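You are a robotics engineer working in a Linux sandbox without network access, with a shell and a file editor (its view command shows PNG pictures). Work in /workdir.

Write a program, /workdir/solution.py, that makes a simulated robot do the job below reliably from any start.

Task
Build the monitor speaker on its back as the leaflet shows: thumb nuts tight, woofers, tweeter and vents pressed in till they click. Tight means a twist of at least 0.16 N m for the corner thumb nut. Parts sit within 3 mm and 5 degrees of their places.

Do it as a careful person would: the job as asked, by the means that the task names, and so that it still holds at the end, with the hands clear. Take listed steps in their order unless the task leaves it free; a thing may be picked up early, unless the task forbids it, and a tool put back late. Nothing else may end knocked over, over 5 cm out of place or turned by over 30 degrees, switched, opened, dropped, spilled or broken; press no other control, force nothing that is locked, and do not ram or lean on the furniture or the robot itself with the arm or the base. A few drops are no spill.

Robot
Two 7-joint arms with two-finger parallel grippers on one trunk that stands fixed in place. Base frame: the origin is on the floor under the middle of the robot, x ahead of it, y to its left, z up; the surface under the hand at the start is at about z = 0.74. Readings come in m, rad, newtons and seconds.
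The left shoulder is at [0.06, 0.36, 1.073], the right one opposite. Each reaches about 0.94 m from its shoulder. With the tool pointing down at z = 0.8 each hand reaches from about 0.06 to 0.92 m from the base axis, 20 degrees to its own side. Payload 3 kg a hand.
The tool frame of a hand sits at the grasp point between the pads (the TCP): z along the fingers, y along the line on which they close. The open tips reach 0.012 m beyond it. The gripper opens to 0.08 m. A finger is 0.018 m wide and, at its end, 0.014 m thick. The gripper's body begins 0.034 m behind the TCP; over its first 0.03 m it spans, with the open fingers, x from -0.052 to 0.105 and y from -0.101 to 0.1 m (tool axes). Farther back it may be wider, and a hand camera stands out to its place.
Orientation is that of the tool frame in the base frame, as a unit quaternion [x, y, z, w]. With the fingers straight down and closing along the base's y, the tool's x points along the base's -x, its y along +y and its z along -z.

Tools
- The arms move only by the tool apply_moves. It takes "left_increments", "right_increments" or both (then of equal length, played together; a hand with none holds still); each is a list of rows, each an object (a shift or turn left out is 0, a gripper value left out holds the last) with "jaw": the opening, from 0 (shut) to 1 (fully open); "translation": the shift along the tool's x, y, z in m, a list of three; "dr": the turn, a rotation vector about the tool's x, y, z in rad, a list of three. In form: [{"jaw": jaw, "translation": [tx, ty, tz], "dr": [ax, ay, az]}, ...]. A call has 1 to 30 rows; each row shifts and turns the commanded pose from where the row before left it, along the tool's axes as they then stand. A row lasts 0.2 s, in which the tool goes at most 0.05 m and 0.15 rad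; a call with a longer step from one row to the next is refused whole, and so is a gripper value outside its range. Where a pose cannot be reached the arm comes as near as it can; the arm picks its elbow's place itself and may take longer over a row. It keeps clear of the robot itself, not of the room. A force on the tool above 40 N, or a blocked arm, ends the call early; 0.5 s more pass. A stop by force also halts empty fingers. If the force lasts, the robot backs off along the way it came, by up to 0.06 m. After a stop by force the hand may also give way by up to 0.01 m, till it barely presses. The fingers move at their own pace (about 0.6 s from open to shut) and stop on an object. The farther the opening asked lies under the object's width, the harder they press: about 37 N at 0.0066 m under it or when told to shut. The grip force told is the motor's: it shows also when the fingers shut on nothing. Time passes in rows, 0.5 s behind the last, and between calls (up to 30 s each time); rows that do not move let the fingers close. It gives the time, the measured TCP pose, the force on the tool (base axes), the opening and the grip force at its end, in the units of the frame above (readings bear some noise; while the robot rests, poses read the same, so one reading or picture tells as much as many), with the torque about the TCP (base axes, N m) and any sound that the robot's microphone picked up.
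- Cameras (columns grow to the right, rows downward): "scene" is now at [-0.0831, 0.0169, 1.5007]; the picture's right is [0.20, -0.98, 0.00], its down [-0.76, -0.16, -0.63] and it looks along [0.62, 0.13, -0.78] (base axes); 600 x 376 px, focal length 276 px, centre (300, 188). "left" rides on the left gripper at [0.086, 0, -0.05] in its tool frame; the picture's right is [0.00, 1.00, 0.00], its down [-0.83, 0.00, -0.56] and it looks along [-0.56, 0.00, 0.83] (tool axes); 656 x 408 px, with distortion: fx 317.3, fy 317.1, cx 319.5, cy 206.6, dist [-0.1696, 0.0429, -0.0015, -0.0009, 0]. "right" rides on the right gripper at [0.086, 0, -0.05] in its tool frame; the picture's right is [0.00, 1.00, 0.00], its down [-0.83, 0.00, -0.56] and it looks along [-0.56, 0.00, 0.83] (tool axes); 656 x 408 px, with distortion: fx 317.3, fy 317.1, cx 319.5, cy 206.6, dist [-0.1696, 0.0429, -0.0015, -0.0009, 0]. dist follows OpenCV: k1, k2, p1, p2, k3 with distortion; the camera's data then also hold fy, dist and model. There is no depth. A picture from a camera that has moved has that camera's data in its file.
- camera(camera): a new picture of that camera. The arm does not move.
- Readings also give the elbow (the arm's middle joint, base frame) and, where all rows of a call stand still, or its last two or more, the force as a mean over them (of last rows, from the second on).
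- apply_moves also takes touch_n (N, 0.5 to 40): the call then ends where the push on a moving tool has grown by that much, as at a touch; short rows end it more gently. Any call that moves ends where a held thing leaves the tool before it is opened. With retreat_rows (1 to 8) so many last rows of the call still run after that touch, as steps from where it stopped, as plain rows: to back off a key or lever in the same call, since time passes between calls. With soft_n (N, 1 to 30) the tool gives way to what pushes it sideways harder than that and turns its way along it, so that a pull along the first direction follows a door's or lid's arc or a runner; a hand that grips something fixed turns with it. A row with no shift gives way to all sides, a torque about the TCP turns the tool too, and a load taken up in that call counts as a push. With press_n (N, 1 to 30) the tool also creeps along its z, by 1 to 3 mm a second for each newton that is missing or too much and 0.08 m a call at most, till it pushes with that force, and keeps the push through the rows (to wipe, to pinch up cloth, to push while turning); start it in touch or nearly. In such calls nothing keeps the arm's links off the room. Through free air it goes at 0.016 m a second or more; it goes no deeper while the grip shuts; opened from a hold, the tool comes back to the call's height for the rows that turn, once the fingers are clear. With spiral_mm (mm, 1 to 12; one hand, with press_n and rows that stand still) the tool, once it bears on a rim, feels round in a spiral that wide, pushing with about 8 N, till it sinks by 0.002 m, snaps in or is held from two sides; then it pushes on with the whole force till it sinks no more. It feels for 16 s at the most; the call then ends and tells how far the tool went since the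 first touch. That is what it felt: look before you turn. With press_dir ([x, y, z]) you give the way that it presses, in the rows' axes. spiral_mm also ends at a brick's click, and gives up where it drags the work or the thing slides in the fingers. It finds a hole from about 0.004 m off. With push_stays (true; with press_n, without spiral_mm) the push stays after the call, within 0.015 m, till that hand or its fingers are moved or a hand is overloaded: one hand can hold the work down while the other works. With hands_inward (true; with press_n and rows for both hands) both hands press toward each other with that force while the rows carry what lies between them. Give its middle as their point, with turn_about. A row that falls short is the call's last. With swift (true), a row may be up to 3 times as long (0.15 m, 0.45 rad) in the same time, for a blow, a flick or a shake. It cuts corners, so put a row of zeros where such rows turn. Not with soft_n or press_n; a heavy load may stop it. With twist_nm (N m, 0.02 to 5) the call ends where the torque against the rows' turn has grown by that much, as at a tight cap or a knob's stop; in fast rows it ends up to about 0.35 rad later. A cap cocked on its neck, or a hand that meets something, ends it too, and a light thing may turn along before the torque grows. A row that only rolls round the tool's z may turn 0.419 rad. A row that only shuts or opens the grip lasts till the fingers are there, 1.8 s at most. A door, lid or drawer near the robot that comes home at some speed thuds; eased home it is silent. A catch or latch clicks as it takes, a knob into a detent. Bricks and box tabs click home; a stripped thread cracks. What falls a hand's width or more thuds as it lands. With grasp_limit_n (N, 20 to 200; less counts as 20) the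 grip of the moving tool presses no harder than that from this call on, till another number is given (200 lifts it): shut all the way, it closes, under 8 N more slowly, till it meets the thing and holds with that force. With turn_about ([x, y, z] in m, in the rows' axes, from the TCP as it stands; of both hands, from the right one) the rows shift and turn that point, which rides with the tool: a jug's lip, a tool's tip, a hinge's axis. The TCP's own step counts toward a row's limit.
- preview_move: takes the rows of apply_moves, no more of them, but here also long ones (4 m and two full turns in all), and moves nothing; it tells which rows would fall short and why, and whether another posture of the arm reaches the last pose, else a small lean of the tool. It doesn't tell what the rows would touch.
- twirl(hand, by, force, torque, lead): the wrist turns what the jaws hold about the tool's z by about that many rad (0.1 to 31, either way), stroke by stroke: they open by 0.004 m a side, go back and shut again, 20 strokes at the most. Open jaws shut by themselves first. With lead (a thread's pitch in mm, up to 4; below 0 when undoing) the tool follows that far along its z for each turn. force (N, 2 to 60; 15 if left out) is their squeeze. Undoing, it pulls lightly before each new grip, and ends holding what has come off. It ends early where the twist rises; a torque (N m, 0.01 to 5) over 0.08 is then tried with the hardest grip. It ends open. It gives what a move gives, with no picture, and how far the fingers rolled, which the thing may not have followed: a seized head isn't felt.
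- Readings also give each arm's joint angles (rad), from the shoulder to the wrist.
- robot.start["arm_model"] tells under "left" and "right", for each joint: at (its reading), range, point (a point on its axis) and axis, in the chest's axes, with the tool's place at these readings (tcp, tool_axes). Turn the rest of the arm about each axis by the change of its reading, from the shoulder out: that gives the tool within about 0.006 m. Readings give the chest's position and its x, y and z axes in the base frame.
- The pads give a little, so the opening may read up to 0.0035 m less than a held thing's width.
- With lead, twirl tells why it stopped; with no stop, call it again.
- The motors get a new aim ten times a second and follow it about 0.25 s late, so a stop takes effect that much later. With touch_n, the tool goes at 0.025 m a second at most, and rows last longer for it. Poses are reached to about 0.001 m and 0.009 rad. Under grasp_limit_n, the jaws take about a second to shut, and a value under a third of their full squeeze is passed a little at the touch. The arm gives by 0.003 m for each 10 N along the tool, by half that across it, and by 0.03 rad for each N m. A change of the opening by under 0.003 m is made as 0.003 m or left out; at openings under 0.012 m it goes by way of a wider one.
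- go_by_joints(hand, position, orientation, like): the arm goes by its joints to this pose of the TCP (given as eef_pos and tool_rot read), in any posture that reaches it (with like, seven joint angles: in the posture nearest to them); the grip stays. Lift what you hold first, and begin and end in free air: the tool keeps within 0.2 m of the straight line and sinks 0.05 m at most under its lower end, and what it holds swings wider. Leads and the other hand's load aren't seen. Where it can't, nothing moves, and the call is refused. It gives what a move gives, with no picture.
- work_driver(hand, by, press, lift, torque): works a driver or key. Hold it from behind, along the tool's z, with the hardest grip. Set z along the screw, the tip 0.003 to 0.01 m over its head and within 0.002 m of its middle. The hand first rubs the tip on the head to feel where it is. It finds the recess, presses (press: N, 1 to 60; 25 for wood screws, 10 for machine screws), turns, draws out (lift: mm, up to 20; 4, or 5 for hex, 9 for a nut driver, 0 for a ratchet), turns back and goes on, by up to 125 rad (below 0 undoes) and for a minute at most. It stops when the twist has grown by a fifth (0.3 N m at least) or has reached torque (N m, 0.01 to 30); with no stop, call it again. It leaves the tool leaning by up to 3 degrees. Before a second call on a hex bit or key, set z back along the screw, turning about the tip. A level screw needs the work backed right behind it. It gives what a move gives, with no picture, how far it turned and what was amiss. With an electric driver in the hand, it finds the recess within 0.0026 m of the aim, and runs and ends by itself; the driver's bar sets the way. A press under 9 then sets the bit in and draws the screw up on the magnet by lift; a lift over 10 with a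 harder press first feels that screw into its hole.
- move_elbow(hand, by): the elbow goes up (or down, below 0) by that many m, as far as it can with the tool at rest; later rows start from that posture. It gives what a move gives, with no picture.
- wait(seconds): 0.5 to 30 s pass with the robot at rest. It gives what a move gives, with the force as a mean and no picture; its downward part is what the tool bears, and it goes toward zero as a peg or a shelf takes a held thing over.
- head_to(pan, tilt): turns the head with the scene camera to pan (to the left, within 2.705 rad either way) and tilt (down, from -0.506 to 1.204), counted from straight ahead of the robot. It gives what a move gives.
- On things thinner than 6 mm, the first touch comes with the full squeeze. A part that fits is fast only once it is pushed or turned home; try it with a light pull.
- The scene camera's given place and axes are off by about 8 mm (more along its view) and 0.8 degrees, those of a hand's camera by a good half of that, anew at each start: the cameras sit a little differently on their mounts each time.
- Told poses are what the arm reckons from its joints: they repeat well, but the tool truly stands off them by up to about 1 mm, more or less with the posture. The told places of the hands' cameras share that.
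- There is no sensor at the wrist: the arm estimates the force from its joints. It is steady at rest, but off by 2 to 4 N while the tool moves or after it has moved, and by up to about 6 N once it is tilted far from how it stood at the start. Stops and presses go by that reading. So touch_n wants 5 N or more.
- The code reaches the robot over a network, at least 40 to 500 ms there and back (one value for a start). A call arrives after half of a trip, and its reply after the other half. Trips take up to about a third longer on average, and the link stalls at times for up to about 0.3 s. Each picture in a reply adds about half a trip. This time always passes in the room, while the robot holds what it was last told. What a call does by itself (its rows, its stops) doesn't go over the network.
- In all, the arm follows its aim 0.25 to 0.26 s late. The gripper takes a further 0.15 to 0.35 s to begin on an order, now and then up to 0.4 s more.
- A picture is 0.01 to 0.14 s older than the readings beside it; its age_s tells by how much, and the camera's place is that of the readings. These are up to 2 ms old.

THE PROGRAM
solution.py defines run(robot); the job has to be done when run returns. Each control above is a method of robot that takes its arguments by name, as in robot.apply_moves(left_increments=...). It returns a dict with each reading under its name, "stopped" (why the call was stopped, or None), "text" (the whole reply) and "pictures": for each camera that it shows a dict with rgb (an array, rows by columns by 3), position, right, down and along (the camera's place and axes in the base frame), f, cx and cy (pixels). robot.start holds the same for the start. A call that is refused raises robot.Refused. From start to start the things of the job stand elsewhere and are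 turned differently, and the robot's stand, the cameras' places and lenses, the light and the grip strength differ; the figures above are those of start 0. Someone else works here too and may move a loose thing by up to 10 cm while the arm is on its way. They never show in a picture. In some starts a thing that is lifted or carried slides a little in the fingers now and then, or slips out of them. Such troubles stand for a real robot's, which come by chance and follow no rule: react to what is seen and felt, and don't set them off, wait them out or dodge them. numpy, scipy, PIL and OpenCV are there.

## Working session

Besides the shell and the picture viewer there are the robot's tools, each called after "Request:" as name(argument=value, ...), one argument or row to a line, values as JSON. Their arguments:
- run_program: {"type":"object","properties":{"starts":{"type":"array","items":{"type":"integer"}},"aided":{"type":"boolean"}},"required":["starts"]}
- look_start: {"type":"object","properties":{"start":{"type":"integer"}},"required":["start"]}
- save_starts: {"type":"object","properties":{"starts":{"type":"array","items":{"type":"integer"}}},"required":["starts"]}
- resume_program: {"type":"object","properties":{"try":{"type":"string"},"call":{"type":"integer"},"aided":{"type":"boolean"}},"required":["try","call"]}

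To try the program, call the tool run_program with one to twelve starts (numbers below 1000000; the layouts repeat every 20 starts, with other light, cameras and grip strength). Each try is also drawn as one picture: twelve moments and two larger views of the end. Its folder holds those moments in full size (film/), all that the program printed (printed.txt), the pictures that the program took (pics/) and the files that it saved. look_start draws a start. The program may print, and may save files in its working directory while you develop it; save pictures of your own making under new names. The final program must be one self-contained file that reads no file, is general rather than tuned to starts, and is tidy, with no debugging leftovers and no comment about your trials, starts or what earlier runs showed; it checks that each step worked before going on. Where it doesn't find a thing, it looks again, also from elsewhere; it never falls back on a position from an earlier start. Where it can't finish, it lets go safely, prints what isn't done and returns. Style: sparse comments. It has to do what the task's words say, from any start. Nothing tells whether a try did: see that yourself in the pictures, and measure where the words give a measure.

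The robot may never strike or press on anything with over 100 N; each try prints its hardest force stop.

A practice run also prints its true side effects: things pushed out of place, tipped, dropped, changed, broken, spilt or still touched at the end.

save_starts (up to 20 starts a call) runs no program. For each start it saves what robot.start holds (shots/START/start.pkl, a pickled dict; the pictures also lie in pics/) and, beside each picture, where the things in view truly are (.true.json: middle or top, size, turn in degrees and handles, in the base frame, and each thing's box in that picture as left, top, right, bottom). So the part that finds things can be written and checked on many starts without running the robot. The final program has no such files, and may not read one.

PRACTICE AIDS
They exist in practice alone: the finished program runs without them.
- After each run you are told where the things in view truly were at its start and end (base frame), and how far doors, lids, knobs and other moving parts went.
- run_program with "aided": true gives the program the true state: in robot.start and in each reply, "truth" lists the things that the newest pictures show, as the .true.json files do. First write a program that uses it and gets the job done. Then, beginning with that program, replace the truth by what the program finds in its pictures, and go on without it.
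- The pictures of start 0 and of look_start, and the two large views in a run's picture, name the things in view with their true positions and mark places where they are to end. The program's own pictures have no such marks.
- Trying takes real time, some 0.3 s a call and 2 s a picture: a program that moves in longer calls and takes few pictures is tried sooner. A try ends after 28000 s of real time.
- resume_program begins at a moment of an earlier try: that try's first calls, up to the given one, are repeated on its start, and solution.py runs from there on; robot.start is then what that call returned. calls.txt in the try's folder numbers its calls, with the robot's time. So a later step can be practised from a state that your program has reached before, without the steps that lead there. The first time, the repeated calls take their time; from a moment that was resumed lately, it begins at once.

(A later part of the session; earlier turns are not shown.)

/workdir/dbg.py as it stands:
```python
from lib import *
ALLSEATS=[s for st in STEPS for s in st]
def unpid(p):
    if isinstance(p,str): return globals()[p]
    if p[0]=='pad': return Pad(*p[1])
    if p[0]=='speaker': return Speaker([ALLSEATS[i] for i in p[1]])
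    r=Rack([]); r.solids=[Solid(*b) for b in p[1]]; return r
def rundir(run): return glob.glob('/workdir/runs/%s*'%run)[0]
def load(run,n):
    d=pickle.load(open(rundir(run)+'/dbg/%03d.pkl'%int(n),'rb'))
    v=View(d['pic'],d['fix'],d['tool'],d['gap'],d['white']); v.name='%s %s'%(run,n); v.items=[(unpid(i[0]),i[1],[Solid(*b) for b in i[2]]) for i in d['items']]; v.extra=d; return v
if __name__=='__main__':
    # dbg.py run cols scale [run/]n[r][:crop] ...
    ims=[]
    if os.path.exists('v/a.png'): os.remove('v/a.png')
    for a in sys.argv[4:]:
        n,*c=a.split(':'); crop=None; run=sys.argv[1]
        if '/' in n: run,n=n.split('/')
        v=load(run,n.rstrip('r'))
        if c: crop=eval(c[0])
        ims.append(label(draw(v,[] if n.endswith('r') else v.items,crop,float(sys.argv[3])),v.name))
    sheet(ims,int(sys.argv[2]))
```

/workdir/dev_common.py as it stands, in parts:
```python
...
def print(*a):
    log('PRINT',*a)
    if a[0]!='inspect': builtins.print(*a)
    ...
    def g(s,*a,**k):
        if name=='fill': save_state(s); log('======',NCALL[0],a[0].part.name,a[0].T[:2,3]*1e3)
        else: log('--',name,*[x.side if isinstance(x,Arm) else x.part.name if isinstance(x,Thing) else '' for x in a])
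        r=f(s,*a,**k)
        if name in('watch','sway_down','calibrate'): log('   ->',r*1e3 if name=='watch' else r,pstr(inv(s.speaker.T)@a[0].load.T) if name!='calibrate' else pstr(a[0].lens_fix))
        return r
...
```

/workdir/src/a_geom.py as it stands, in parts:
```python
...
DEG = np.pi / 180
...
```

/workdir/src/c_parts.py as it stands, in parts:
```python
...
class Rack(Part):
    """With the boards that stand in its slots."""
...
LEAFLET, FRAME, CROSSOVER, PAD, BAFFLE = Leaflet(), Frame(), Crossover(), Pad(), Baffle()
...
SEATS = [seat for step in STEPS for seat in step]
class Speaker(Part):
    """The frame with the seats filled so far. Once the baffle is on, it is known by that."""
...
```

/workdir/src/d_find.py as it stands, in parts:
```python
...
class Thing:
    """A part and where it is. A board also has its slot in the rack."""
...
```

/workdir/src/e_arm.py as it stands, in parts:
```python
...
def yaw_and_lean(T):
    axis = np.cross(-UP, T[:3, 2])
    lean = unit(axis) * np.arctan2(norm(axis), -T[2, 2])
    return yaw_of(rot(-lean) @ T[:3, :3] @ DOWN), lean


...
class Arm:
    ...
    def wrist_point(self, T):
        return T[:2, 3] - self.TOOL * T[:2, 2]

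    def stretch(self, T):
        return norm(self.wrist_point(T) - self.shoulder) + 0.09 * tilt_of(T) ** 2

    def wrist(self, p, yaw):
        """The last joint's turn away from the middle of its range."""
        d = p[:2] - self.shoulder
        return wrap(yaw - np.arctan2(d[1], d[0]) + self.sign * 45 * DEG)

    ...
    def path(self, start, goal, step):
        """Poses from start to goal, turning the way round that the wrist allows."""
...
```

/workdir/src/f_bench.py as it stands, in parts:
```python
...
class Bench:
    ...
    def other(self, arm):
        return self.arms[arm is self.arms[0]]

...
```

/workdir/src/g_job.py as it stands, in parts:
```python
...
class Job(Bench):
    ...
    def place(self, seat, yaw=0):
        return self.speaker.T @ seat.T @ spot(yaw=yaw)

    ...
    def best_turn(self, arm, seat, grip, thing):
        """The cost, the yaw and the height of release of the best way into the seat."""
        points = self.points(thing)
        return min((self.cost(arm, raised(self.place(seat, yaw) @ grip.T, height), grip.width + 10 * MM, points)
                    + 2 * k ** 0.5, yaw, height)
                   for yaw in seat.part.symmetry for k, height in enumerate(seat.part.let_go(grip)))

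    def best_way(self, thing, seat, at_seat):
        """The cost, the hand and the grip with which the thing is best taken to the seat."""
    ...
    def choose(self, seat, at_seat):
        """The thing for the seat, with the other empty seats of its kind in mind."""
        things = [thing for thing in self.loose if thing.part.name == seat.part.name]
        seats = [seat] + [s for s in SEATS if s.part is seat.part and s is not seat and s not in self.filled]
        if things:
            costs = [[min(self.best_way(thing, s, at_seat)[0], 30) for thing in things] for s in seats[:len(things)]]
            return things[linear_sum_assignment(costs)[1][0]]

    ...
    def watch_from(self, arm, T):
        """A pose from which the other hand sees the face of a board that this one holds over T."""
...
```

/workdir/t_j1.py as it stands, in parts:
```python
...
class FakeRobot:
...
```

Request:
run_program(
  starts=[50,56,47,42],
)

```text
start 50: the program ran to its end; ended at 448 s after 203 calls; force stops 1, the hardest at 40 N; side effects: none; picture: runs/018_start50/film.png
truly, at the start (base frame, m): speaker frame middle [0.624, 0.191, 0.792], turned -153.0 degrees; crossover board middle [0.417, -0.09, 0.75], turned 86.0 degrees; damping pad middle [0.424, 0.488, 0.755], turned 56.0 degrees; damping pad middle [0.368, 0.372, 0.755], turned -149.0 degrees; long side board middle [0.615, 0.435, 0.783], turned -79.0 degrees; long side board middle [0.659, 0.444, 0.783], turned -79.0 degrees; short side board middle [0.559, 0.483, 0.783], turned -79.0 degrees; short side board middle [0.582, 0.369, 0.783], turned -79.0 degrees; front baffle middle [0.411, 0.178, 0.758], turned -86.0 degrees; corner thumb nut middle [0.624, -0.218, 0.747],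 turned -47.0 degrees; corner thumb nut middle [0.333, -0.051, 0.747], turned 164.0 degrees; corner thumb nut middle [0.484, -0.235, 0.747], turned -89.0 degrees; corner thumb nut middle [0.389, -0.255, 0.747], turned 134.0 degrees; tweeter middle [0.364, 0.011, 0.752], turned -70.0 degrees; bass vent middle [0.602, -0.002, 0.751], turned -97.0 degrees; bass vent middle [0.375, -0.173, 0.751], turned 6.0 degrees
truly, at the end (base frame, m): speaker frame middle [0.624, 0.191, 0.792], turned -153.0 degrees; crossover board middle [0.624, 0.191, 0.764], turned -153.0 degrees; damping pad middle [0.48, 0.378, 0.755], turned 60.0 degrees; damping pad middle [0.52, -0.002, 0.755], turned 180.0 degrees; long side board middle [0.615, 0.435, 0.783], turned -79.0 degrees; long side board middle [0.659, 0.444, 0.783], turned -79.0 degrees; short side board middle [0.559, 0.483, 0.783], turned -79.0 degrees; short side board middle [0.582, 0.369, 0.783], turned -79.0 degrees; front baffle middle [0.411, 0.178, 0.758], turned -86.0 degrees; corner thumb nut middle [0.624, -0.218, 0.747], turned -47.0 degrees; corner thumb nut middle [0.333, -0.051, 0.747], turned 164.0 degrees; corner thumb nut middle [0.484, -0.235, 0.747], turned -89.0 degrees; corner thumb nut middle [0.389, -0.255, 0.747], turned 134.0 degrees; tweeter middle [0.364, 0.011, 0.752], turned -70.0 degrees; bass vent middle [0.602, -0.002, 0.751], turned -97.0 degrees; bass vent middle [0.375, -0.173, 0.751], turned 6.0 degrees
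damping pad: the frame is not where it was
damping pad: the frame is not where it was
damping pad: the damping pad slipped out of the fingers
damping pad: the frame is not where it was
damping pad: the frame is not where it was
damping pad: the frame is not where it was
stopped: the frame is not where it was
not fitted: damping pad, damping pad, long side board, long side board, short side board, short side board, front baffle, thumb nut, thumb nut, thumb nut, thumb nut, tweeter, bass vent, bass vent, woofer, woofer

start 56: the program ran to its end; ended at 598 s after 344 calls; force stops 0; side effects: none; picture: runs/018_start56/film.png
truly, at the start (base frame, m): speaker frame middle [0.56, -0.026, 0.792], turned -162.0 degrees; crossover board middle [0.459, -0.438, 0.75], turned -178.0 degrees; damping pad middle [0.348, 0.223, 0.755], turned -128.0 degrees; damping pad middle [0.666, 0.187, 0.755], turned 44.0 degrees; long side board middle [0.518, 0.254, 0.783], turned -86.0 degrees; long side board middle [0.563, 0.257, 0.783], turned -86.0 degrees; short side board middle [0.469, 0.309, 0.783], turned -86.0 degrees; short side board middle [0.478, 0.193, 0.783], turned -86.0 degrees; front baffle middle [0.337, -0.044, 0.758], turned -86.0 degrees; corner thumb nut middle [0.476, -0.168, 0.747], turned -66.0 degrees; corner thumb nut middle [0.319, -0.316, 0.747], turned -98.0 degrees; corner thumb nut middle [0.397, -0.282, 0.747], turned -64.0 degrees; corner thumb nut middle [0.468, -0.222, 0.747], turned 130.0 degrees; tweeter middle [0.35, -0.226, 0.752], turned 164.0 degrees; bass vent middle [0.564, -0.375, 0.751], turned -51.0 degrees; bass vent middle [0.534, -0.26, 0.751], turned -99.0 degrees
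truly, at the end (base frame, m): speaker frame middle [0.56, -0.026, 0.792], turned -162.0 degrees; crossover board middle [0.561, -0.026, 0.764], turned -162.0 degrees; damping pad middle [0.619, -0.007, 0.769], turned -161.0 degrees; damping pad middle [0.5, -0.046, 0.769], turned 18.0 degrees; long side board middle [0.575, -0.073, 0.789], turned -162.0 degrees; long side board middle [0.544, 0.02, 0.789], turned -162.0 degrees; short side board middle [0.469, 0.309, 0.783], turned -86.0 degrees; short side board middle [0.659, 0.007, 0.789], turned -72.0 degrees; front baffle middle [0.337, -0.044, 0.758], turned -86.0 degrees; corner thumb nut middle [0.476, -0.168, 0.747], turned -66.0 degrees; corner thumb nut middle [0.319, -0.316, 0.747], turned -98.0 degrees; corner thumb nut middle [0.397, -0.282, 0.747], turned -64.0 degrees; corner thumb nut middle [0.468, -0.222, 0.747], turned 130.0 degrees; tweeter middle [0.35, -0.226, 0.752], turned 164.0 degrees; bass vent middle [0.564, -0.375, 0.751], turned -51.0 degrees; bass vent middle [0.534, -0.26, 0.751], turned -99.0 degrees
short side board: the right arm did not get where it was sent
short side board: the right arm did not get where it was sent
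short side board: the right arm did not get where it was sent
short side board: the right arm did not get where it was sent
short side board: the right arm did not get where it was sent
short side board: the right arm did not get where it was sent
stopped: the right arm did not get where it was sent
not fitted: short side board, front baffle, thumb nut, thumb nut, thumb nut, thumb nut, tweeter, bass vent, bass vent, woofer, woofer

start 47: the program ran to its end; ended at 2437 s after 932 calls; force stops 0; side effects: none; picture: runs/018_start47/film.png
truly, at the start (base frame, m): speaker frame middle [0.677, -0.041, 0.792], turned 121.0 degrees; crossover board middle [0.459, -0.166, 0.75], turned -78.0 degrees; damping pad middle [0.384, 0.273, 0.755], turned -59.0 degrees; damping pad middle [0.522, 0.257, 0.755], turned 23.0 degrees; long side board middle [0.654, 0.221, 0.783], turned -84.0 degrees; long side board middle [0.699, 0.225, 0.783], turned -84.0 degrees; short side board middle [0.604, 0.274, 0.783], turned -84.0 degrees; short side board middle [0.615, 0.159, 0.783], turned -84.0 degrees; front baffle middle [0.462, 0.011, 0.758], turned -105.0 degrees; corner thumb nut middle [0.643, -0.224, 0.747], turned 167.0 degrees; corner thumb nut middle [0.511, -0.263, 0.747], turned 31.0 degrees; corner thumb nut middle [0.479, -0.324, 0.747], turned 6.0 degrees; corner thumb nut middle [0.685, -0.384, 0.747], turned 155.0 degrees; tweeter middle [0.585, -0.215, 0.752], turned 62.0 degrees; bass vent middle [0.516, -0.468, 0.751], turned 98.0 degrees; bass vent middle [0.392, -0.269, 0.751], turned -48.0 degrees
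truly, at the end (base frame, m): speaker frame middle [0.678, -0.062, 0.792], turned 109.0 degrees; crossover board middle [0.678, -0.063, 0.764], turned -71.0 degrees; damping pad middle [0.699, -0.12, 0.769], turned -71.0 degrees; damping pad middle [0.657, -0.003, 0.769], turned -70.0 degrees; long side board middle [0.631, -0.078, 0.789], turned -71.0 degrees; short side board middle [0.643, 0.036, 0.789], turned -161.0 degrees; short side board middle [0.712, -0.16, 0.789], turned -161.0 degrees; front baffle middle [0.678, -0.062, 0.828], turned 109.0 degrees; corner thumb nut middle [0.758, -0.145, 0.84], turned 130.0 degrees; corner thumb nut middle [0.69, 0.052, 0.84], turned 99.0 degrees; corner thumb nut middle [0.6, 0.005, 0.84], turned 16.0 degrees; corner thumb nut middle [0.666, -0.177, 0.84], turned 149.0 degrees; tweeter middle [0.678, -0.062, 0.829], turned 65.0 degrees; bass vent middle [0.644, -0.073, 0.822], turned -169.0 degrees; bass vent middle [0.712, -0.05, 0.822], turned -148.0 degrees; woofer middle [0.698, -0.12, 0.822], turned 88.0 degrees
damping pad: the frame is not where it was
damping pad: the damping pad slipped out of the fingers
damping pad: the frame is not where it was
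damping pad: the frame is not where it was
the speaker is built

start 42: the program ran to its end; ended at 138 s after 82 calls; force stops 0; side effects: none; picture: runs/018_start42/film.png
truly, at the start (base frame, m): speaker frame middle [0.499, 0.034, 0.792], turned -87.0 degrees; crossover board middle [0.314, -0.159, 0.75], turned -129.0 degrees; damping pad middle [0.599, 0.217, 0.755], turned -27.0 degrees; damping pad middle [0.342, 0.288, 0.755], turned 168.0 degrees; long side board middle [0.467, 0.303, 0.783], turned -89.0 degrees; long side board middle [0.512, 0.304, 0.783], turned -89.0 degrees; short side board middle [0.42, 0.36, 0.783], turned -89.0 degrees; short side board middle [0.423, 0.244, 0.783], turned -89.0 degrees; front baffle middle [0.344, 0.029, 0.758], turned -94.0 degrees; corner thumb nut middle [0.631, -0.189, 0.747], turned -1.0 degrees; corner thumb nut middle [0.358, -0.286, 0.747], turned -24.0 degrees; corner thumb nut middle [0.659, -0.239, 0.747], turned 93.0 degrees; corner thumb nut middle [0.54, -0.383, 0.747], turned -94.0 degrees; tweeter middle [0.482, -0.166, 0.752], turned -150.0 degrees; bass vent middle [0.412, -0.149, 0.751], turned 145.0 degrees; bass vent middle [0.481, -0.367, 0.751], turned -114.0 degrees
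truly, at the end (base frame, m): speaker frame middle [0.499, 0.034, 0.792], turned -87.0 degrees; crossover board middle [0.314, -0.159, 0.75], turned -129.0 degrees; damping pad middle [0.599, 0.217, 0.755], turned -27.0 degrees; damping pad middle [0.342, 0.288, 0.755], turned 168.0 degrees; long side board middle [0.467, 0.303, 0.783], turned -89.0 degrees; long side board middle [0.512, 0.304, 0.783], turned -89.0 degrees; short side board middle [0.42, 0.36, 0.783], turned -89.0 degrees; short side board middle [0.423, 0.244, 0.783], turned -89.0 degrees; front baffle middle [0.344, 0.029, 0.758], turned -94.0 degrees; corner thumb nut middle [0.631, -0.189, 0.747], turned -1.0 degrees; corner thumb nut middle [0.358, -0.286, 0.747], turned -24.0 degrees; corner thumb nut middle [0.659, -0.239, 0.747], turned 93.0 degrees; corner thumb nut middle [0.54, -0.383, 0.747], turned -94.0 degrees; tweeter middle [0.482, -0.166, 0.752], turned -150.0 degrees; bass vent middle [0.412, -0.149, 0.751], turned 145.0 degrees; bass vent middle [0.481, -0.367, 0.751], turned -114.0 degrees
stopped: the front baffle was not found
not fitted: crossover board, damping pad, damping pad, long side board, long side board, short side board, short side board, front baffle, thumb nut, thumb nut, thumb nut, thumb nut, tweeter, bass vent, bass vent, woofer, woofer
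```

```bash
cd /workdir; tail -qn1 runs/018_start*/log.txt; grep -h "PRINT inspect" runs/018_start*/log.txt; grep -E "loc|calib|->" runs/018_start42/log.txt | head -24
```

```text
real 107
real 2585
real 400
real 553
PRINT inspect crossover board [-0.3 -0.6  0.5 -0.2 -0.7  0.5] 0.66 94
PRINT inspect damping pad [ 0.5  0.   1.2 -0.1 -0.  -0.4] 1.0 72
PRINT inspect damping pad [-0.9  0.3  0.7  0.1  0.4  0. ] 1.0 72
PRINT inspect long side board [ 2.1  0.2  8.3 -0.3  1.4 -0. ] 0.91 115
PRINT inspect long side board [ 1.  -0.2 14.2 -0.5  0.2 -0.2] 0.93 176
PRINT inspect short side board [ 4.3 -0.4  3.7 -0.  -3.3 -0.1] 0.94 48
PRINT inspect short side board [-0.9  0.5 10.5 -0.5  5.7 -0.5] 0.87 65
PRINT inspect front baffle [-0.7  0.6  1.1  0.1  0.1  0. ] 0.96 243
PRINT inspect thumb nut [-0.6 -3.1  0.3 -4.4  0.1 -0. ] 0.56 27
PRINT inspect thumb nut [-2.4  0.  -1.1  1.8 -2.1 -0. ] 0.86 30
PRINT inspect thumb nut [-3.9  0.1  1.6  0.6 -1.3 -0. ] 0.9 43
PRINT inspect thumb nut [ 3.1 -2.6  0.8 -1.2  0.7  0. ] 0.21 10
PRINT inspect tweeter [ 0.1  0.4  1.3  1.6 -0.6  0. ] 1.0 27
PRINT inspect bass vent [ 1.1 -0.2  2.4  0.3  0.3  0. ] 0.78 25
PRINT inspect bass vent [ 1.3  0.1  2.6 -0.   0.9 -0. ] 1.0 32
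PRINT inspect woofer [ 0.5  0.1  0.9 -0.1 -0.2  0. ] 0.94 76
PRINT inspect woofer [ 0.5 -0.2  1.2 -0.1 -0.1 -0. ] 0.98 79
PRINT inspect crossover board [ 0.5 -0.3  1.   0.6  0.2 -0.6] 0.65 94
PRINT inspect crossover board [ 0.  -0.4  0.   0.5  0.7  0.3] 0.79 113
PRINT inspect damping pad [-0.8 -0.5 -0.4  0.3 -0.1  0.3] 1.0 72
PRINT inspect damping pad [ 0.1 -1.1 -0.2 -0.1 -0.2  0.1] 0.97 70
PRINT inspect long side board [ 0.   0.4  3.7 -0.   1.8  0.2] 0.93 111
PRINT inspect long side board [1.2 0.6 3.6 0.  0.7 0.1] 0.96 115
PRINT inspect short side board [-6.7  0.5  6.3 -0.   1.   0.3] 0.86 43
-- calibrate right 
 loc 9 front baffle [ 4.11  5.9  -9.08] [ 0.28 -0.1  -3.7 ] 1.00 n308
 loc 10 front baffle [-4.65  2.07 -5.09] [ 0.39  0.22 -3.7 ] 0.35 n93
 loc 11 front baffle [-6.72  0.22 -8.75] [-0.31  0.38 -3.71] 1.00 n308
 loc 12 front baffle [-0.96 -4.45 -7.19] [-0.27 -0.49 -3.53] 0.64 n181
   -> False [0. 0. 0.] [0. 0. 0.]
-- calibrate right 
 loc 21 front baffle [ 4.03  4.41 -8.84] [ 0.33 -0.13 -3.65] 1.00 n308
 loc 22 front baffle [-1.78  0.74 -4.69] [ 0.07  0.66 -3.51] 0.36 n94
 loc 23 front baffle [-6.58 -1.99 -8.5 ] [-0.25  0.42 -3.69] 1.00 n308
 loc 24 front baffle [-0.97 -6.62 -7.86] [-0.28 -0.1  -3.72] 0.68 n195
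   -> False [0. 0. 0.] [0. 0. 0.]
-- calibrate right 
 loc 33 front baffle [ 6.37  7.88 -8.82] [ 0.29 -0.19  1.29] 1.00 n308
 loc 34 front baffle [-3.67  2.54 -3.34] [0.23 0.14 1.17] 0.34 n91
 loc 35 front baffle [-4.64  2.36 -8.52] [-0.26  0.43  1.26] 1.00 n307
 loc 36 front baffle [ 0.79 -2.68 -8.32] [-0.48  0.01  1.27] 0.64 n183
   -> False [0. 0. 0.] [0. 0. 0.]
```

View /workdir/runs/018_start47/film.png

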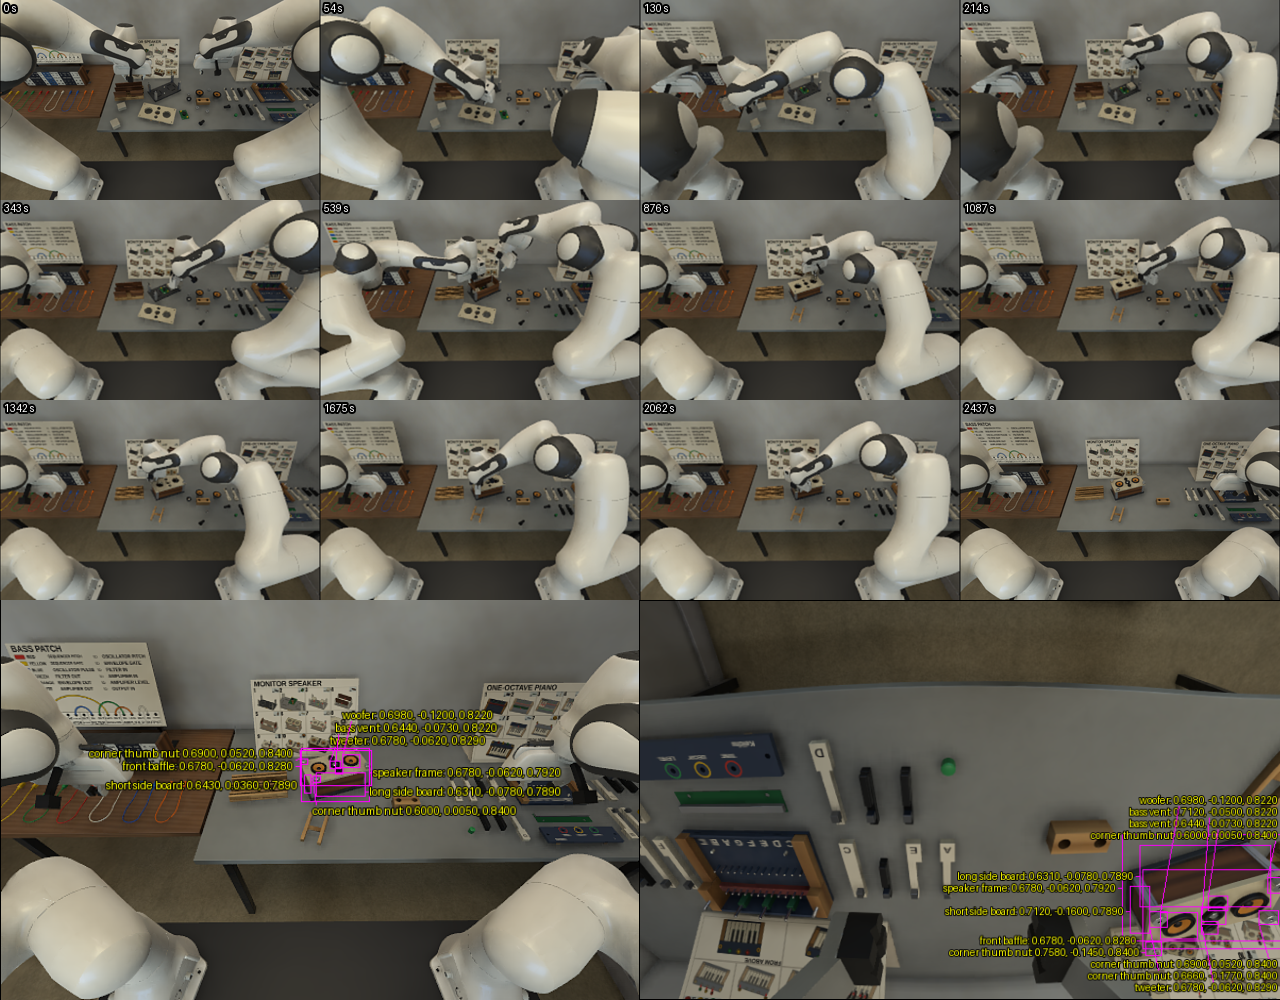

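```bash
cd /workdir && grep -n "======" runs/018_start47/log.txt | awk '{printf "%s:%s:%s ", $1,$2,$4}'; echo; awk '/====== .* thumb/{n++} n==1' runs/018_start47/log.txt | cut -c1-230 | sed 's/the fingers rolled/rolled/' | head -120
```

```text
50:======:36:board 84:======:59:pad 152:======:108:pad 259:======:186:side 306:======:216:side 351:======:244:side 398:======:273:side 447:======:304:baffle 480:======:325:nut 577:======:404:nut 653:======:466:nut 764:======:552:nut 976:======:739:[0. 1024:======:775:vent 1080:======:818:vent 1138:======:863:[-62. 1181:======:894:[62. 
====== 325 thumb nut [-104.  -49.]
-- pick right thumb nut 
  #326 605s r x1  [665.9 -19.8 929.2] 29.5 [-1. -2. -2.] g36.4 0N 
  #327 607s r x7  [ 508.9 -264.2  929.9] 16.1 [ 0.  1. -0.] g36.4 0N 
  #328 613s r x3 touch=12 [ 509.6 -264.5  800.4] 16.1 [-3. -0. -0.] g36.4 0N 
 loc 71 thumb nut [1.82 1.19 0.  ] [0. 0. 0.] 0.69 n33
 loc 71 thumb nut [1.81 1.23 0.  ] [0. 0. 0.] 0.71 n34
-- look_for right thumb nut
  #330 614s r x3  [ 509.2 -264.8  929.8] 16.2 [-1. -0.  0.] g36.4 0N 
  #331 616s r x4  [ 479.4 -324.8 1000.1] -0.0 [-0. -0. -2.] g36.4 0N 
  #333 617s r x3  [ 479.2 -204.2  999.9] 0.1 [-2. -2. -1.] g36.4 0N 
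 find thumb nut 1 [([0.511, -0.262], 1)]
-- pick right thumb nut 
  #335 620s r x4  [ 510.  -262.7  930.6] 15.5 [-1.  0.  1.] g36.4 0N 
  #336 626s r x3 touch=12 [ 510.5 -262.1  799.8] 15.5 [-1. -2.  2.] g36.4 0N 
 loc 74 thumb nut [ 0.55 -0.45  0.  ] [0. 0. 0.] 0.69 n33
 loc 74 thumb nut [ 0.55 -0.44  0.  ] [0. 0. 0.] 0.69 n33
-- look_for right thumb nut
  #338 628s r x3  [ 510.1 -262.6  930.2] 15.5 [ 0. -1. -2.] g36.4 0N 
  #339 629s r x4  [ 479.8 -322.4 1000.1] -0.1 [-0.  1. -0.] g36.4 0N 
  #341 631s r x3  [ 480.1 -202.7  999.6] -0.1 [-0. -2. -0.] g36.4 0N 
 find thumb nut 1 [([0.51, -0.263], -10)]
-- pick right thumb nut 
  #343 634s r x8  [ 642.5 -224.2  929.2] 43.5 [-1. -0. -2.] g36.4 0N 
  #344 640s r x3 touch=12 [ 642.4 -223.7  799.8] 43.4 [-2. -0.  0.] g36.4 0N 
 loc 77 thumb nut [-0.33 -1.05  0.  ] [0. 0. 0.] 0.77 n37
 loc 77 thumb nut [-0.32 -1.06  0.  ] [0. 0. 0.] 0.79 n38
  #346 642s r x1 touch=12 [ 641.6 -224.3  775.5] 43.4 [-2. -0.  0.] g36.4 0N 
  #347 643s r x1  [ 643.  -224.7  775.6] 44.0 [-2.  0. -2.] g36.4 0N 
  #348 644s r x1  [ 642.8 -224.9  775.5] 43.4 [-2.  0. -2.] g36.4 0N 
  #349 646s r x5 touch=8 [ 642.6 -225.   755.1] 43.5 [-2.  1.  1.] g36.4 0N 
  #350 647s r x1 grasp=200 [ 642.5 -225.   754.9] 43.5 [-2.  1.  0.] g21.4 38N 
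  #351 648s r x3  [ 642.2 -225.   785.4] 43.5 [ 0. -1. -3.] g21.4 38N 
-- approach right 
  #352 650s r x4  [ 642.3 -225.1  928.7] 43.4 [-3. -1. -1.] g21.4 38N 
  #353 651s r x4  [ 772.5 -105.7  929.9] 30.9 [-2. -1. -3.] g21.4 38N 
 held 78 thumb nut [-4.5  0.4  1.8] [ 0.1 -1.2  0. ] 0.72 n26
 loc 78 speaker frame [-0.67  0.19  0.33] [ 0.    0.   -0.05] 0.99 n208
-- aim_at right   
  #355 655s r x2 touch=12 [ 767.9 -108.2  872. ] 30.9 [-2. -1.  0.] g21.4 38N 
 held 79 thumb nut [ 0.2  0.1 -0.6] [-0.   0.4  0. ] 0.75 n27
 loc 79 speaker frame [0.45 0.29 0.43] [0.   0.   0.03] 0.93 n143
  #357 656s r x1 touch=12 [ 768.1 -108.4  863.5] 30.9 [-2. -1.  0.] g21.4 39N 
  #358 657s r x1  [ 769.5 -107.7  864.4] 30.9 [-2. -1. -0.] g21.4 38N 
  #359 658s r x1  [ 769.4 -107.5  864.6] 30.9 [-2. -0. -0.] g21.4 38N 
-- sway_down right   
  #360 663s r x24 touch=7 [ 769.3 -107.8  859.9] 30.9 [-2.  0.  1.] g21.4 38N stopped in row 22 (right hand): TOUCH
  #361 667s r x18 press=6 [ 771.  -107.8  854.8] 30.9 [2. 2. 1.] g21.4 38N 
   -> True [-105.3  -50.6   98.3] [  -0.2   -0.9 -135.1]
  #362 668s r x1 touch=7 [ 770.8 -108.1  854. ] 30.9 [2. 1. 0.] g21.4 38N 
-- tighten right thumb nut
  #363 669s r x1  [ 769.5 -107.7  852.7] 30.9 [-1. -0.  0.] g32.5 0N 
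  #364 672s r x14  [ 770.9 -108.2  853.4] 141.1 [-1.  0.  0.] g32.5 0N 
  #365 681s r twirl by=2.62 force=20 torqu=0.17 lead=0.8 [ 772.2 -108.8  852.9] -9.3 [-3.  2.  1.] g34.3 0N fingers rolled: 2.618 | strokes: 2
  #366 685s r x19  [ 770.4 -107.3  852.6] 141.4 [-0.  1.  1.] g34.3 0N 
  #367 694s r twirl by=2.62 force=20 torqu=0.17 lead=0.8 [ 772.2 -109.7  852.7] -8.9 [-1.  1. -1.] g34.3 0N fingers rolled: 2.618 | strokes: 2
  #368 698s r x19  [ 770.9 -108.   853.2] 141.0 [-1.  0. -1.] g34.3 0N 
  #369 707s r twirl by=2.62 force=20 torqu=0.17 lead=0.8 [ 772.  -109.3  852.7] -9.4 [-2. -1.  0.] g34.3 0N fingers rolled: 2.618 | strokes: 2
  #370 712s r x19  [ 770.8 -107.5  853.1] 141.0 [-1. -1. -0.] g34.3 0N 
  #371 720s r twirl by=2.62 force=20 torqu=0.17 lead=0.8 [ 772.9 -109.2  852.9] -8.9 [-2.  0. -1.] g34.3 0N fingers rolled: 2.618 | strokes: 2
  #372 725s r x19  [ 770.8 -109.2  852.6] 140.8 [-1.  1. -1.] g34.3 0N 
  #373 733s r twirl by=2.62 force=20 torqu=0.17 lead=0.8 [ 772.7 -110.1  852.5] -9.1 [-1.  0. -1.] g34.3 0N fingers rolled: 2.618 | strokes: 2
  #374 738s r x19  [ 771.1 -108.6  852.3] 140.7 [-1. -0.  1.] g34.3 0N 
  #375 747s r twirl by=2.62 force=20 torqu=0.17 lead=0.8 [ 774.1 -110.5  851.8] -9.4 [-3. -1.  1.] g34.3 0N fingers rolled: 2.618 | strokes: 2
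  #376 751s r x19  [ 771.1 -108.   852.4] 141.0 [-0. -0. -1.] g34.3 0N 
  #377 760s r twirl by=2.62 force=20 torqu=0.17 lead=0.8 [ 773.8 -110.7  852.6] -9.1 [-2.  0. -1.] g34.3 0N fingers rolled: 2.618 | strokes: 2
  #378 765s r x19  [ 770.8 -108.2  852.7] 140.7 [-2.  1.  1.] g34.3 0N 
  #379 773s r twirl by=2.62 force=20 torqu=0.17 lead=0.8 [ 774.8 -111.3  852.3] -9.4 [-2.  0. -0.] g34.3 0N fingers rolled: 2.618 | strokes: 2
  #380 778s r x19  [ 769.8 -107.3  852.2] 141.1 [-2.  2. -0.] g34.3 0N 
  #381 787s r twirl by=2.62 force=20 torqu=0.17 lead=0.8 [ 776.  -110.4  852.2] -9.1 [-1. -2. -1.] g34.3 0N fingers rolled: 2.618 | strokes: 2
  #382 791s r x19  [ 770.7 -108.1  852.2] 141.3 [-2. -0.  1.] g34.3 0N 
  #383 800s r twirl by=2.62 force=20 torqu=0.17 lead=0.8 [ 776.2 -111.5  852.5] -8.9 [-2. -1. -1.] g34.3 0N fingers rolled: 2.618 | strokes: 2
  #384 804s r x19  [ 770.2 -107.6  851.8] 140.8 [-1.  1. -0.] g34.3 0N 
  #385 813s r twirl by=2.62 force=20 torqu=0.17 lead=0.8 [ 775.6 -112.8  851.8] -9.4 [-1.  2.  1.] g34.3 0N fingers rolled: 2.618 | strokes: 2
  #386 817s r x19  [ 770.9 -108.5  851.8] 141.1 [-2. -1. -1.] g34.3 0N 
  #387 826s r twirl by=2.62 force=20 torqu=0.17 lead=0.8 [ 774.3 -116.2  851.6] -9.1 [-0.  0.  1.] g34.3 0N fingers rolled: 2.618 | strokes: 2
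  #388 830s r x19  [ 770.5 -108.   852.3] 141.2 [-1. -1. -2.] g34.3 0N 
  #389 839s r twirl by=2.62 force=20 torqu=0.17 lead=0.8 [ 777.1 -115.4  853.1] -9.3 [-2. -0. -1.] g34.3 0N fingers rolled: 2.618 | strokes: 2
  #390 844s r x19  [ 770.8 -107.6  852.9] 141.0 [ 0. -0. -2.] g34.3 0N 
  #391 852s r twirl by=2.62 force=20 torqu=0.17 lead=0.8 [ 778.  -115.8  852.4] -8.8 [-0. -1.  1.] g34.2 0N fingers rolled: 2.618 | strokes: 2
  #392 856s r x19  [ 771.  -108.   852.2] 140.8 [-1.  1.  0.] g34.2 0N 
  #393 876s r twirl by=2.62 force=20 torqu=0.17 lead=0.8 [ 772.3 -113.5  851.8] 27.1 [-0. -1.  0.] g0.0 30N fingers rolled: 1.484 | strokes: 2 | stopped: the grip shut on nothing
  #394 879s r x15  [ 770.6 -107.7  851.4] 141.0 [-1. -0. -2.] g0.0 30N 
  #395 880s r x1 grasp=200 [ 770.6 -107.7  851.4] 140.7 [-1. -0. -2.] g0.0 29N 
  #396 884s r x15  [ 770.6 -108.   852. ] 72.2 [ 0. -2.  1.] g0.0 30N 
  #397 885s r x1  [ 770.6 -107.7  852. ] 72.2 [ 0. -2.  1.] g32.0 0N 
  #398 887s r x9  [ 768.9 -105.5  852.9] 140.7 [-5.  3. -1.] g32.0 0N 
  #399 889s r x1 grasp=200 [ 770.8 -107.8  851.6] 140.7 [-2.  0. -2.] g0.0 28N 
  #400 892s r x15  [ 770.4 -107.6  851.9] 72.2 [-0. -1.  1.] g0.0 29N 
  #401 894s r x1  [ 770.3 -107.6  852.1] 72.3 [-0. -1.  1.] g32.0 0N 
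  #402 895s r x6  [ 770.9 -107.3  851.7] 30.9 [-1.  0. -1.] g32.0 0N 
  #403 897s r x3  [ 770.1 -108.   881.2] 30.7 [-1.  1. -3.] g32.0 0N 
-- inspect right thumb nut 
 loc 80 speaker frame [-2.26 -6.19  0.26] [0.  0.  0.8] 0.07 n10
 loc 80 speaker frame [  3.16 -18.06  -0.45] [ 0.    0.   -8.48] 0.26 n45
 loc 80 thumb nut [-1.3  -2.87  0.33] [-4.22  1.21 -0.  ] 0.56 n27
PRINT inspect thumb nut [-0.6 -3.1  0.3 -4.4  0.1 -0. ] 0.56 27
```

```bash
cd /workdir && awk '/====== .* pad/{n++} n==1' runs/018_start50/log.txt | cut -c1-260 | grep -E "loc|held|TROUBLE|PRINT|grasp|stopped" | head -32; echo; grep -B6 -m1 "PRINT short" runs/018_start56/log.txt | cut -c1-330;  grep -B3 "TROUBLE" runs/018_start47/log.txt | cut -c1-260
```

```text
 loc 21 damping pad [ 0.29 -0.12  0.  ] [0.   0.   0.31] 1.00 n72
  #64 147s l x1 grasp=200 [423.  489.1 765.5] -33.8 [-1.  0.  2.] g36.7 4N stopped in row 1 (left hand): the held thing left the tool; the commanded pose is now the measured one
 held 22 damping pad [ 0.8 -0.1 -1.3] [-0.1  0.1 -0.2] 0.94 n33
 loc 22 speaker frame [ 0.03 -0.46 -1.18] [ 0.    0.   -0.01] 0.60 n444
 loc 22 speaker frame [ 0.03 -0.46 -1.18] [ 0.    0.   -0.01] 0.60 n448
 held 23 damping pad [0.3 0.2 0.3] [0.1 0.3 0. ] 1.00 n35
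 loc 23 speaker frame [ 0.08 -0.28 -0.18] [0.   0.   0.01] 0.38 n108
 loc 23 speaker frame [-0.02 -0.12 -0.1 ] [0.   0.   0.08] 0.42 n121
PRINT damping pad: the frame is not where it was
 loc 24 damping pad [-0.46  0.28  0.  ] [0.   0.   0.07] 1.00 n72
  #87 199s l x1 grasp=200 [367.  372.3 764.3] -58.8 [-1. -0.  4.] g36.2 4N stopped in row 1 (left hand): the held thing left the tool; the commanded pose is now the measured one
 held 25 damping pad [ 0.6  0.7 -0.1] [-0.   0.2 -0.4] 0.97 n36
 loc 25 speaker frame [ 0.3  -0.25 -0.88] [0.   0.   0.04] 0.59 n440
 loc 25 speaker frame [ 0.29 -0.25 -0.87] [0.   0.   0.04] 0.60 n442
 held 26 damping pad [ 0.1 -0.6  0.9] [ 0.1 -0.1 -0.1] 1.00 n36
 loc 26 speaker frame [-0.05 -0.29  0.24] [ 0.   0.  -0.2] 0.41 n110
 loc 26 speaker frame [ 0.03 -0.07  0.09] [ 0.    0.   -0.02] 0.38 n104
PRINT damping pad: the frame is not where it was
  #101 234s l x5 touch=7 [520.1  -1.3 764.9] -90.4 [-1. -1.  3.] g38.4 3N stopped in row 5 (left hand): TOUCH
 loc 27 damping pad [ 1.61 -0.62  0.  ] [ 0.    0.   -0.02] 0.94 n68
  #111 253s l x1 grasp=200 [481.5 379.6 764.5] -30.0 [-0. -1.  5.] g36.0 5N stopped in row 1 (left hand): the held thing left the tool; the commanded pose is now the measured one
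  #113 apply_moves TROUBLE the damping pad slipped out of the fingers [481.9 379.2 930.4] 
PRINT damping pad: the damping pad slipped out of the fingers
 loc 28 damping pad [-0.48  0.29  0.  ] [0.   0.   0.48] 0.82 n59
  #119 270s l x1 grasp=200 [481.3 379.8 767.5] -17.7 [ 0. -0.  3.] g38.9 2N stopped in row 1 (left hand): the held thing left the tool; the commanded pose is now the measured one
  #127 287s l x5 touch=7 [479.8 380.2 774.9] 12.2 [ 0. -0.  1.] g41.8 2N stopped in row 5 (left hand): TOUCH
  #128 288s l x2 touch=7 [479.6 379.9 769.8] 12.1 [ 0. -0.  3.] g42.0 3N stopped in row 2 (left hand): TOUCH
  #129 290s l x1 touch=7 [480.1 380.  768.4] 12.1 [ 0. -0.  3.] g42.2 3N stopped in row 1 (left hand): TOUCH
 loc 29 damping pad [ 0.77 -0.53  0.  ] [ 0.    0.   10.53] 0.57 n41
 loc 29 damping pad [ 0.4  -0.01  0.  ] [ 0.   0.  12.2] 0.99 n71
  #141 310s l x1 grasp=200 [480.5 379.8 764.3] 12.1 [ 1. -1.  1.] g37.2 4N stopped in row 1 (left hand): the held thing left the tool; the commanded pose is now the measured one
 held 30 damping pad [ 0.4 -0.2 -0.5] [ 0.   0.2 -0.3] 1.00 n33

-- approach left 
  #212 385s l x2  [469.1 310.7 929.3] -85.5 [ 2.  1. -2.] g5.1 40N 
  #213 387s l x9  [461.9 -58.  930.7] -71.7 [-1.  0. -1.] g5.1 40N 
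 loc 51 speaker frame [ 0.02  0.52 -0.09] [0.   0.   0.05] 0.72 n301
  #215 390s r x10  [ 302.7 -338.8 1016.9] 3.6 [-1. -0. -2.] g79.9 0N 
  #216 391s r x6 touch=9 [ 302.2 -334.7 1017. ] 3.6 [ 0. -0. -1.] g79.9 0N 
PRINT short side board: the right arm did not get where it was sent
  #115 228s l x1  [522.1 257.6 783.5] 23.5 [-1.  1.  1.] g76.0 0N 
  #116 229s l x5 touch=8 [521.8 257.4 763. ] 23.7 [-1.  0.  1.] g76.0 0N 
  #117 232s l x1 grasp=200 [521.6 257.7 764.2] 23.5 [-1.  1.  1.] g46.2 1N stopped in row 1 (left hand): the held thing left the tool; the commanded pose is now the measured one
  #118 apply_moves TROUBLE the damping pad slipped out of the fingers [521.2 257.6 793.6] ]
```

```bash
cd /workdir && grep -E "^  #(109|11[0-9]|12[0-2]) " runs/018_start50/log.txt | cut -c1-150; grep -E "^ *21[4-6][ :.]" runs/018_start56/calls.txt | cut -c1-200; grep -h "force on the tool\|above" runs/018_start50/log.txt | cut -c1-250; python dbg.py 018_start50 3 0.8 22 23 28 018_start47/71:200,150,460,408 018_start47/78:200,150,460,408 018_start47/80
```

```text
  #109 250s l x1  [481.5 379.5 784. ] -29.9 [-0. -1.  3.] g68.3 0N 
  #110 252s l x5 touch=8 [481.5 379.7 764.1] -30.0 [-0. -1.  2.] g68.3 0N 
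  #111 253s l x1 grasp=200 [481.5 379.6 764.5] -30.0 [-0. -1.  5.] g36.0 5N stopped in row 1 (left hand): the held thing left the tool; the commanded 
  #112 255s l x3  [481.7 379.1 794.8] -29.9 [-1.  1.  2.] g36.2 4N 
  #113 apply_moves TROUBLE the damping pad slipped out of the fingers [481.9 379.2 930.4] 
  #114 259s l x2  [482.1 379.4 930. ] -18.2 [-0. -1.  2.] g76.2 0N 
  #115 265s l x3 touch=12 [482.1 379.9 812.3] -18.1 [-0. -0.  2.] g76.2 0N 
  #117 267s l x1 touch=12 [481.5 379.4 787.3] -17.6 [ 0. -0.  2.] g76.2 0N 
  #118 269s l x5 touch=8 [481.3 380.  767.1] -17.7 [ 0. -0.  2.] g76.2 0N 
  #119 270s l x1 grasp=200 [481.3 379.8 767.5] -17.7 [ 0. -0.  3.] g38.9 2N stopped in row 1 (left hand): the held thing left the tool; the commanded 
  #120 272s l x3  [480.7 380.2 796.9] -17.6 [ 0. -0.  0.] g41.8 2N 
  #121 274s l x3  [480.8 380.5 929.7] -17.6 [-0.  0.  1.] g41.7 1N 
  #122 276s l x4  [478.9 380.1 930.6] 11.8 [-1. -2.  2.] g41.7 2N 
214 387.3 s camera
215 389.9 s apply_moves
216 390.8 s apply_moves
  #185 410s l x1 grasp=200 [481.1 380.6 764.9] -30.0 [-2.  0.  5.] g37.7 5N stops so far: 1, the hardest at 40 N | stopped in row 1 (left hand): the force on the tool passed its limit at 40 N (the readings are from after the stop); the commanded pose
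```

View /workdir/v/a.png

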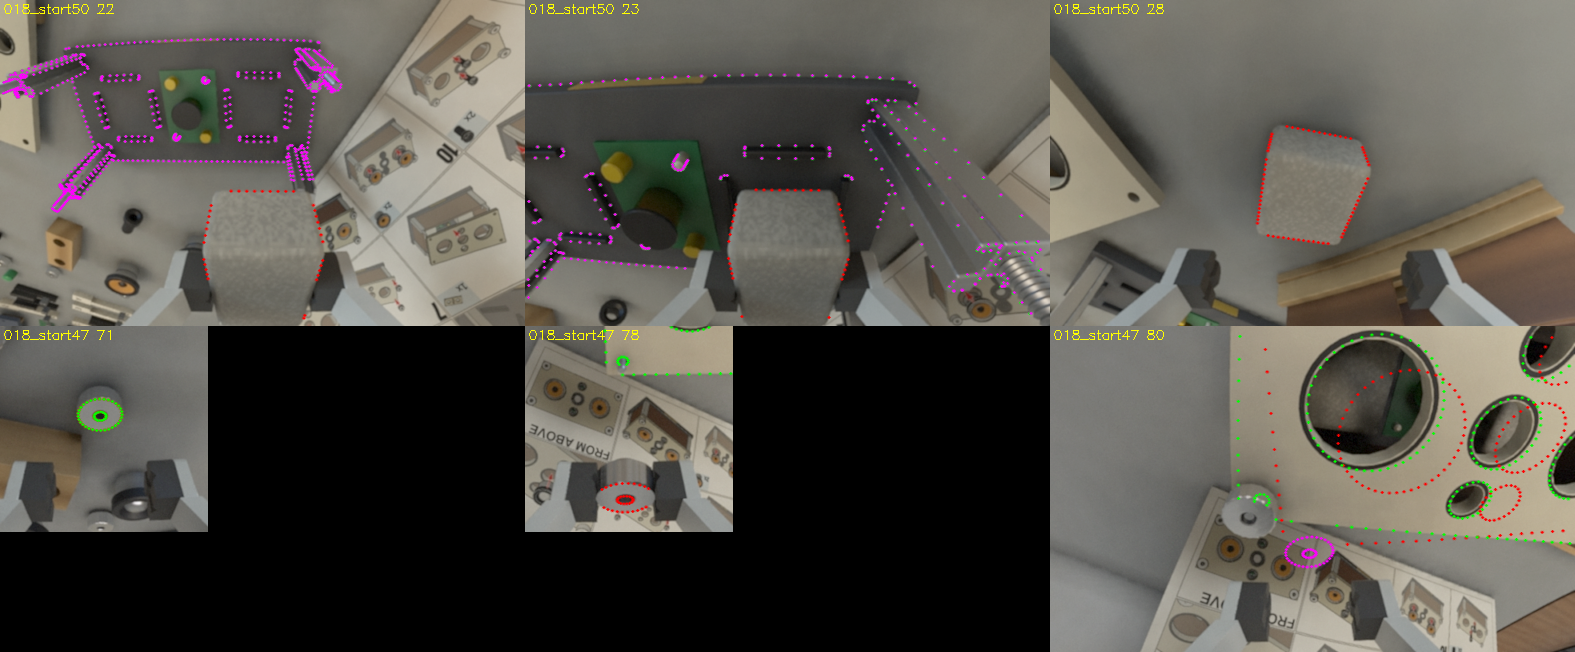

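```bash
cd /workdir && cat > t_w1.py <<'E'
from t_j1 import *
from dbg import ALLSEATS,rundir
import sys
def restored(run,call):
    j=Job(FakeRobot); d=pickle.load(open(rundir(run)+'/state/%d.pkl'%call,'rb'))
    j.filled=[SEATS[i] for i in d['filled']]; j.speaker=Thing(Speaker(j.filled),d['speaker']); j.rack=Thing(Rack([]),d['rack'])
    j.leaflet=Thing(LEAFLET,d['leaflet']); j.loose=[Thing(globals()[p],T,s) for p,T,s in d['loose']]; j.clutter,j.room=d['clutter'],d['room']
    return j
if __name__=='__main__':
    j=restored('018_start56',int(sys.argv[1])); seat=[s for s in SEATS if s not in j.filled][0]
    t=j.choose(seat,{}); c,a,g=j.best_way(t,seat,{}); G=j.place(seat,j.best_turn(a,seat,g,t)[1])@g.T; a.readings[a.side+'_eef_pos']=G[:3,3]; a.load=t
    W=j.watch_from(a,j.place(seat)); w=j.other(a); print(W[:3,3],yaw_and_lean(W)[0]/DEG,w.wrist_point(W),w.stretch(W),w.wrist(W[:3,3],yaw_and_lean(W)[0])/DEG)
    for T in w.path(w.home,W,.045): print(T[:3,3],w.wrist_point(T),'%.2f'%w.stretch(T))
    print(FakeRobot.start['arm_model']['right'])
E
ls runs/018_start56/state/; python t_w1.py $(ls runs/018_start56/state/ | sort -n | tail -1 | cut -d. -f1); grep -E "^  #(21[5-9]|22[0-9]) " runs/018_start56/log.txt | cut -c1-140; cat t_reach.py | head -60
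```

```text
106.pkl
136.pkl
168.pkl
199.pkl
36.pkl
57.pkl
82.pkl
[ 0.22 -0.09  0.97] 8.290473612734715 [ 0.12 -0.11] 0.27852430345903084 -95.20688249260148
[ 0.34 -0.46  1.04] [ 0.33 -0.46] 0.29
[ 0.32 -0.42  1.03] [ 0.3  -0.42] 0.25
[ 0.31 -0.38  1.03] [ 0.28 -0.38] 0.22
[ 0.3  -0.34  1.02] [ 0.26 -0.34] 0.20
[ 0.29 -0.3   1.01] [ 0.24 -0.3 ] 0.19
[ 0.27 -0.26  1.  ] [ 0.21 -0.26] 0.19
[ 0.26 -0.21  0.99] [ 0.19 -0.22] 0.20
[ 0.25 -0.17  0.99] [ 0.17 -0.19] 0.22
[ 0.24 -0.13  0.98] [ 0.15 -0.15] 0.24
[ 0.22 -0.09  0.97] [ 0.12 -0.11] 0.28
{'at': [0.20141, 0.26878, 0.07732, 1.92335, -0.02531, 0.95016, 0.29077], 'range': [[-2.86234, 2.86234], [-1.72788, 1.72788], [-2.86234, 2.86234], [0.10472, 3.03687], [-2.86234, 2.86234], [-0.57596, 3.12414], [-3.64774, 2.07694]], 'point': [[0.06, -0.36, 0.0], [0.06, -0.36, 0.0], [0.1422, -0.3432, 0.3047], [0.2186, -0.3211, 0.2828], [0.5645, -0.2198, 0.1267], [0.5645, -0.2198, 0.1267], [0.6488, -0.1946, 0.0197]], 'axis': [[0.0, 0.0, 1.0], [-0.2, 0.9798, 0.0], [0.2602, 0.0531, 0.9641], [-0.2724, 0.962, 0.0205], [0.7795, 0.2331, -0.5814], [-0.2866, 0.9581, -0.0001], [0.0002, 0.0, -1.0]], 'slides': [False, False, False, False, False, False, False], 'tcp': [0.6489, -0.1946, -0.0803], 'tool_axes': [[-1.0, 0.0, -0.0002], [0.0, 1.0, 0.0], [0.0002, 0.0, -1.0]]}
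  #215 390s r x10  [ 302.7 -338.8 1016.9] 3.6 [-1. -0. -2.] g79.9 0N 
  #216 391s r x6 touch=9 [ 302.2 -334.7 1017. ] 3.6 [ 0. -0. -1.] g79.9 0N 
  #217 393s r x4  [ 350.1 -498.6 1050.3] 0.2 [-2. -0.  2.] g79.9 0N 
  #218 396s l x9  [468.6 309.3 930.2] -85.7 [ 1. -1. -0.] g5.1 41N 
  #219 400s l x2 touch=12 [469.5 308.6 842.7] -85.5 [ 1. -0. -1.] g5.1 41N 
  #220 401s l x1 touch=12 [469.3 308.8 834.8] -85.7 [ 1. -0. -2.] g5.1 41N 
  #221 402s l x1  [469.6 308.8 834.8] -85.7 [ 1.  0. -2.] g5.1 41N 
  #222 404s l x5 touch=7 [469.8 309.3 813.2] -85.7 [ 1. -0. -1.] g5.1 41N stopped in row 5 (left hand): TOUCH
  #223 405s l x1  [469.8 309.3 813.2] -85.7 [ 1. -0. -1.] g16.2 0N 
  #224 406s l x3  [469.2 309.1 852.9] -85.6 [ 1.  0. -2.] g16.2 0N 
  #225 407s l x2  [469.3 309.4 929.2] -85.7 [ 0.  0. -1.] g16.2 0N 
  #226 409s l x1  [469.1 309.1 929.5] -85.7 [ 0. -0. -0.] g24.3 0N 
  #227 410s l x1 touch=12 [469.1 309.3 927.3] -85.7 [ 0. -0.  0.] g24.3 0N 
  #229 415s l x3 touch=12 [469.4 309.4 832.5] -85.7 [ 1. -1. -1.] g24.3 0N 
from lib import *
import json
SL,SR=np.array([.06,.36]),np.array([.06,-.36])
for n in range(20):
    th={}
    for f in glob.glob(f'shots/{n}/pics/*.true.json'):
        for t in json.load(open(f))['things']: th[(t['name'],tuple(t['centre']))]=t
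    th=list(th.values()); fr=[t for t in th if t['name']=='speaker frame'][0]; F=flat(*fr['centre'][:2],0,fr['yaw']*DEG)
    d=lambda p:'%d/%d'%(norm(p[:2]-SL)*100+.5,norm(p[:2]-SR)*100+.5)
    s=lambda L:' '.join(d(apply(F,np.array([x,y,0])*MM)) for x,y in L)
    o=lambda nm:' '.join(d(np.array(t['centre'])) for t in th if t['name']==nm)
    print(n,'yaw',int(fr['yaw']),'| C',s([(0,0)]),'| S',s([(104,0),(-104,0)]),'| N',s([(104*a,49*b) for a,b in CORNERS]),'| rack',o('long side board'),'| bf',o('front baffle'),'| x',o('crossover board'),'| t',o('tweeter'),'| v',o('bass vent'),'| p',o('damping pad'))
```

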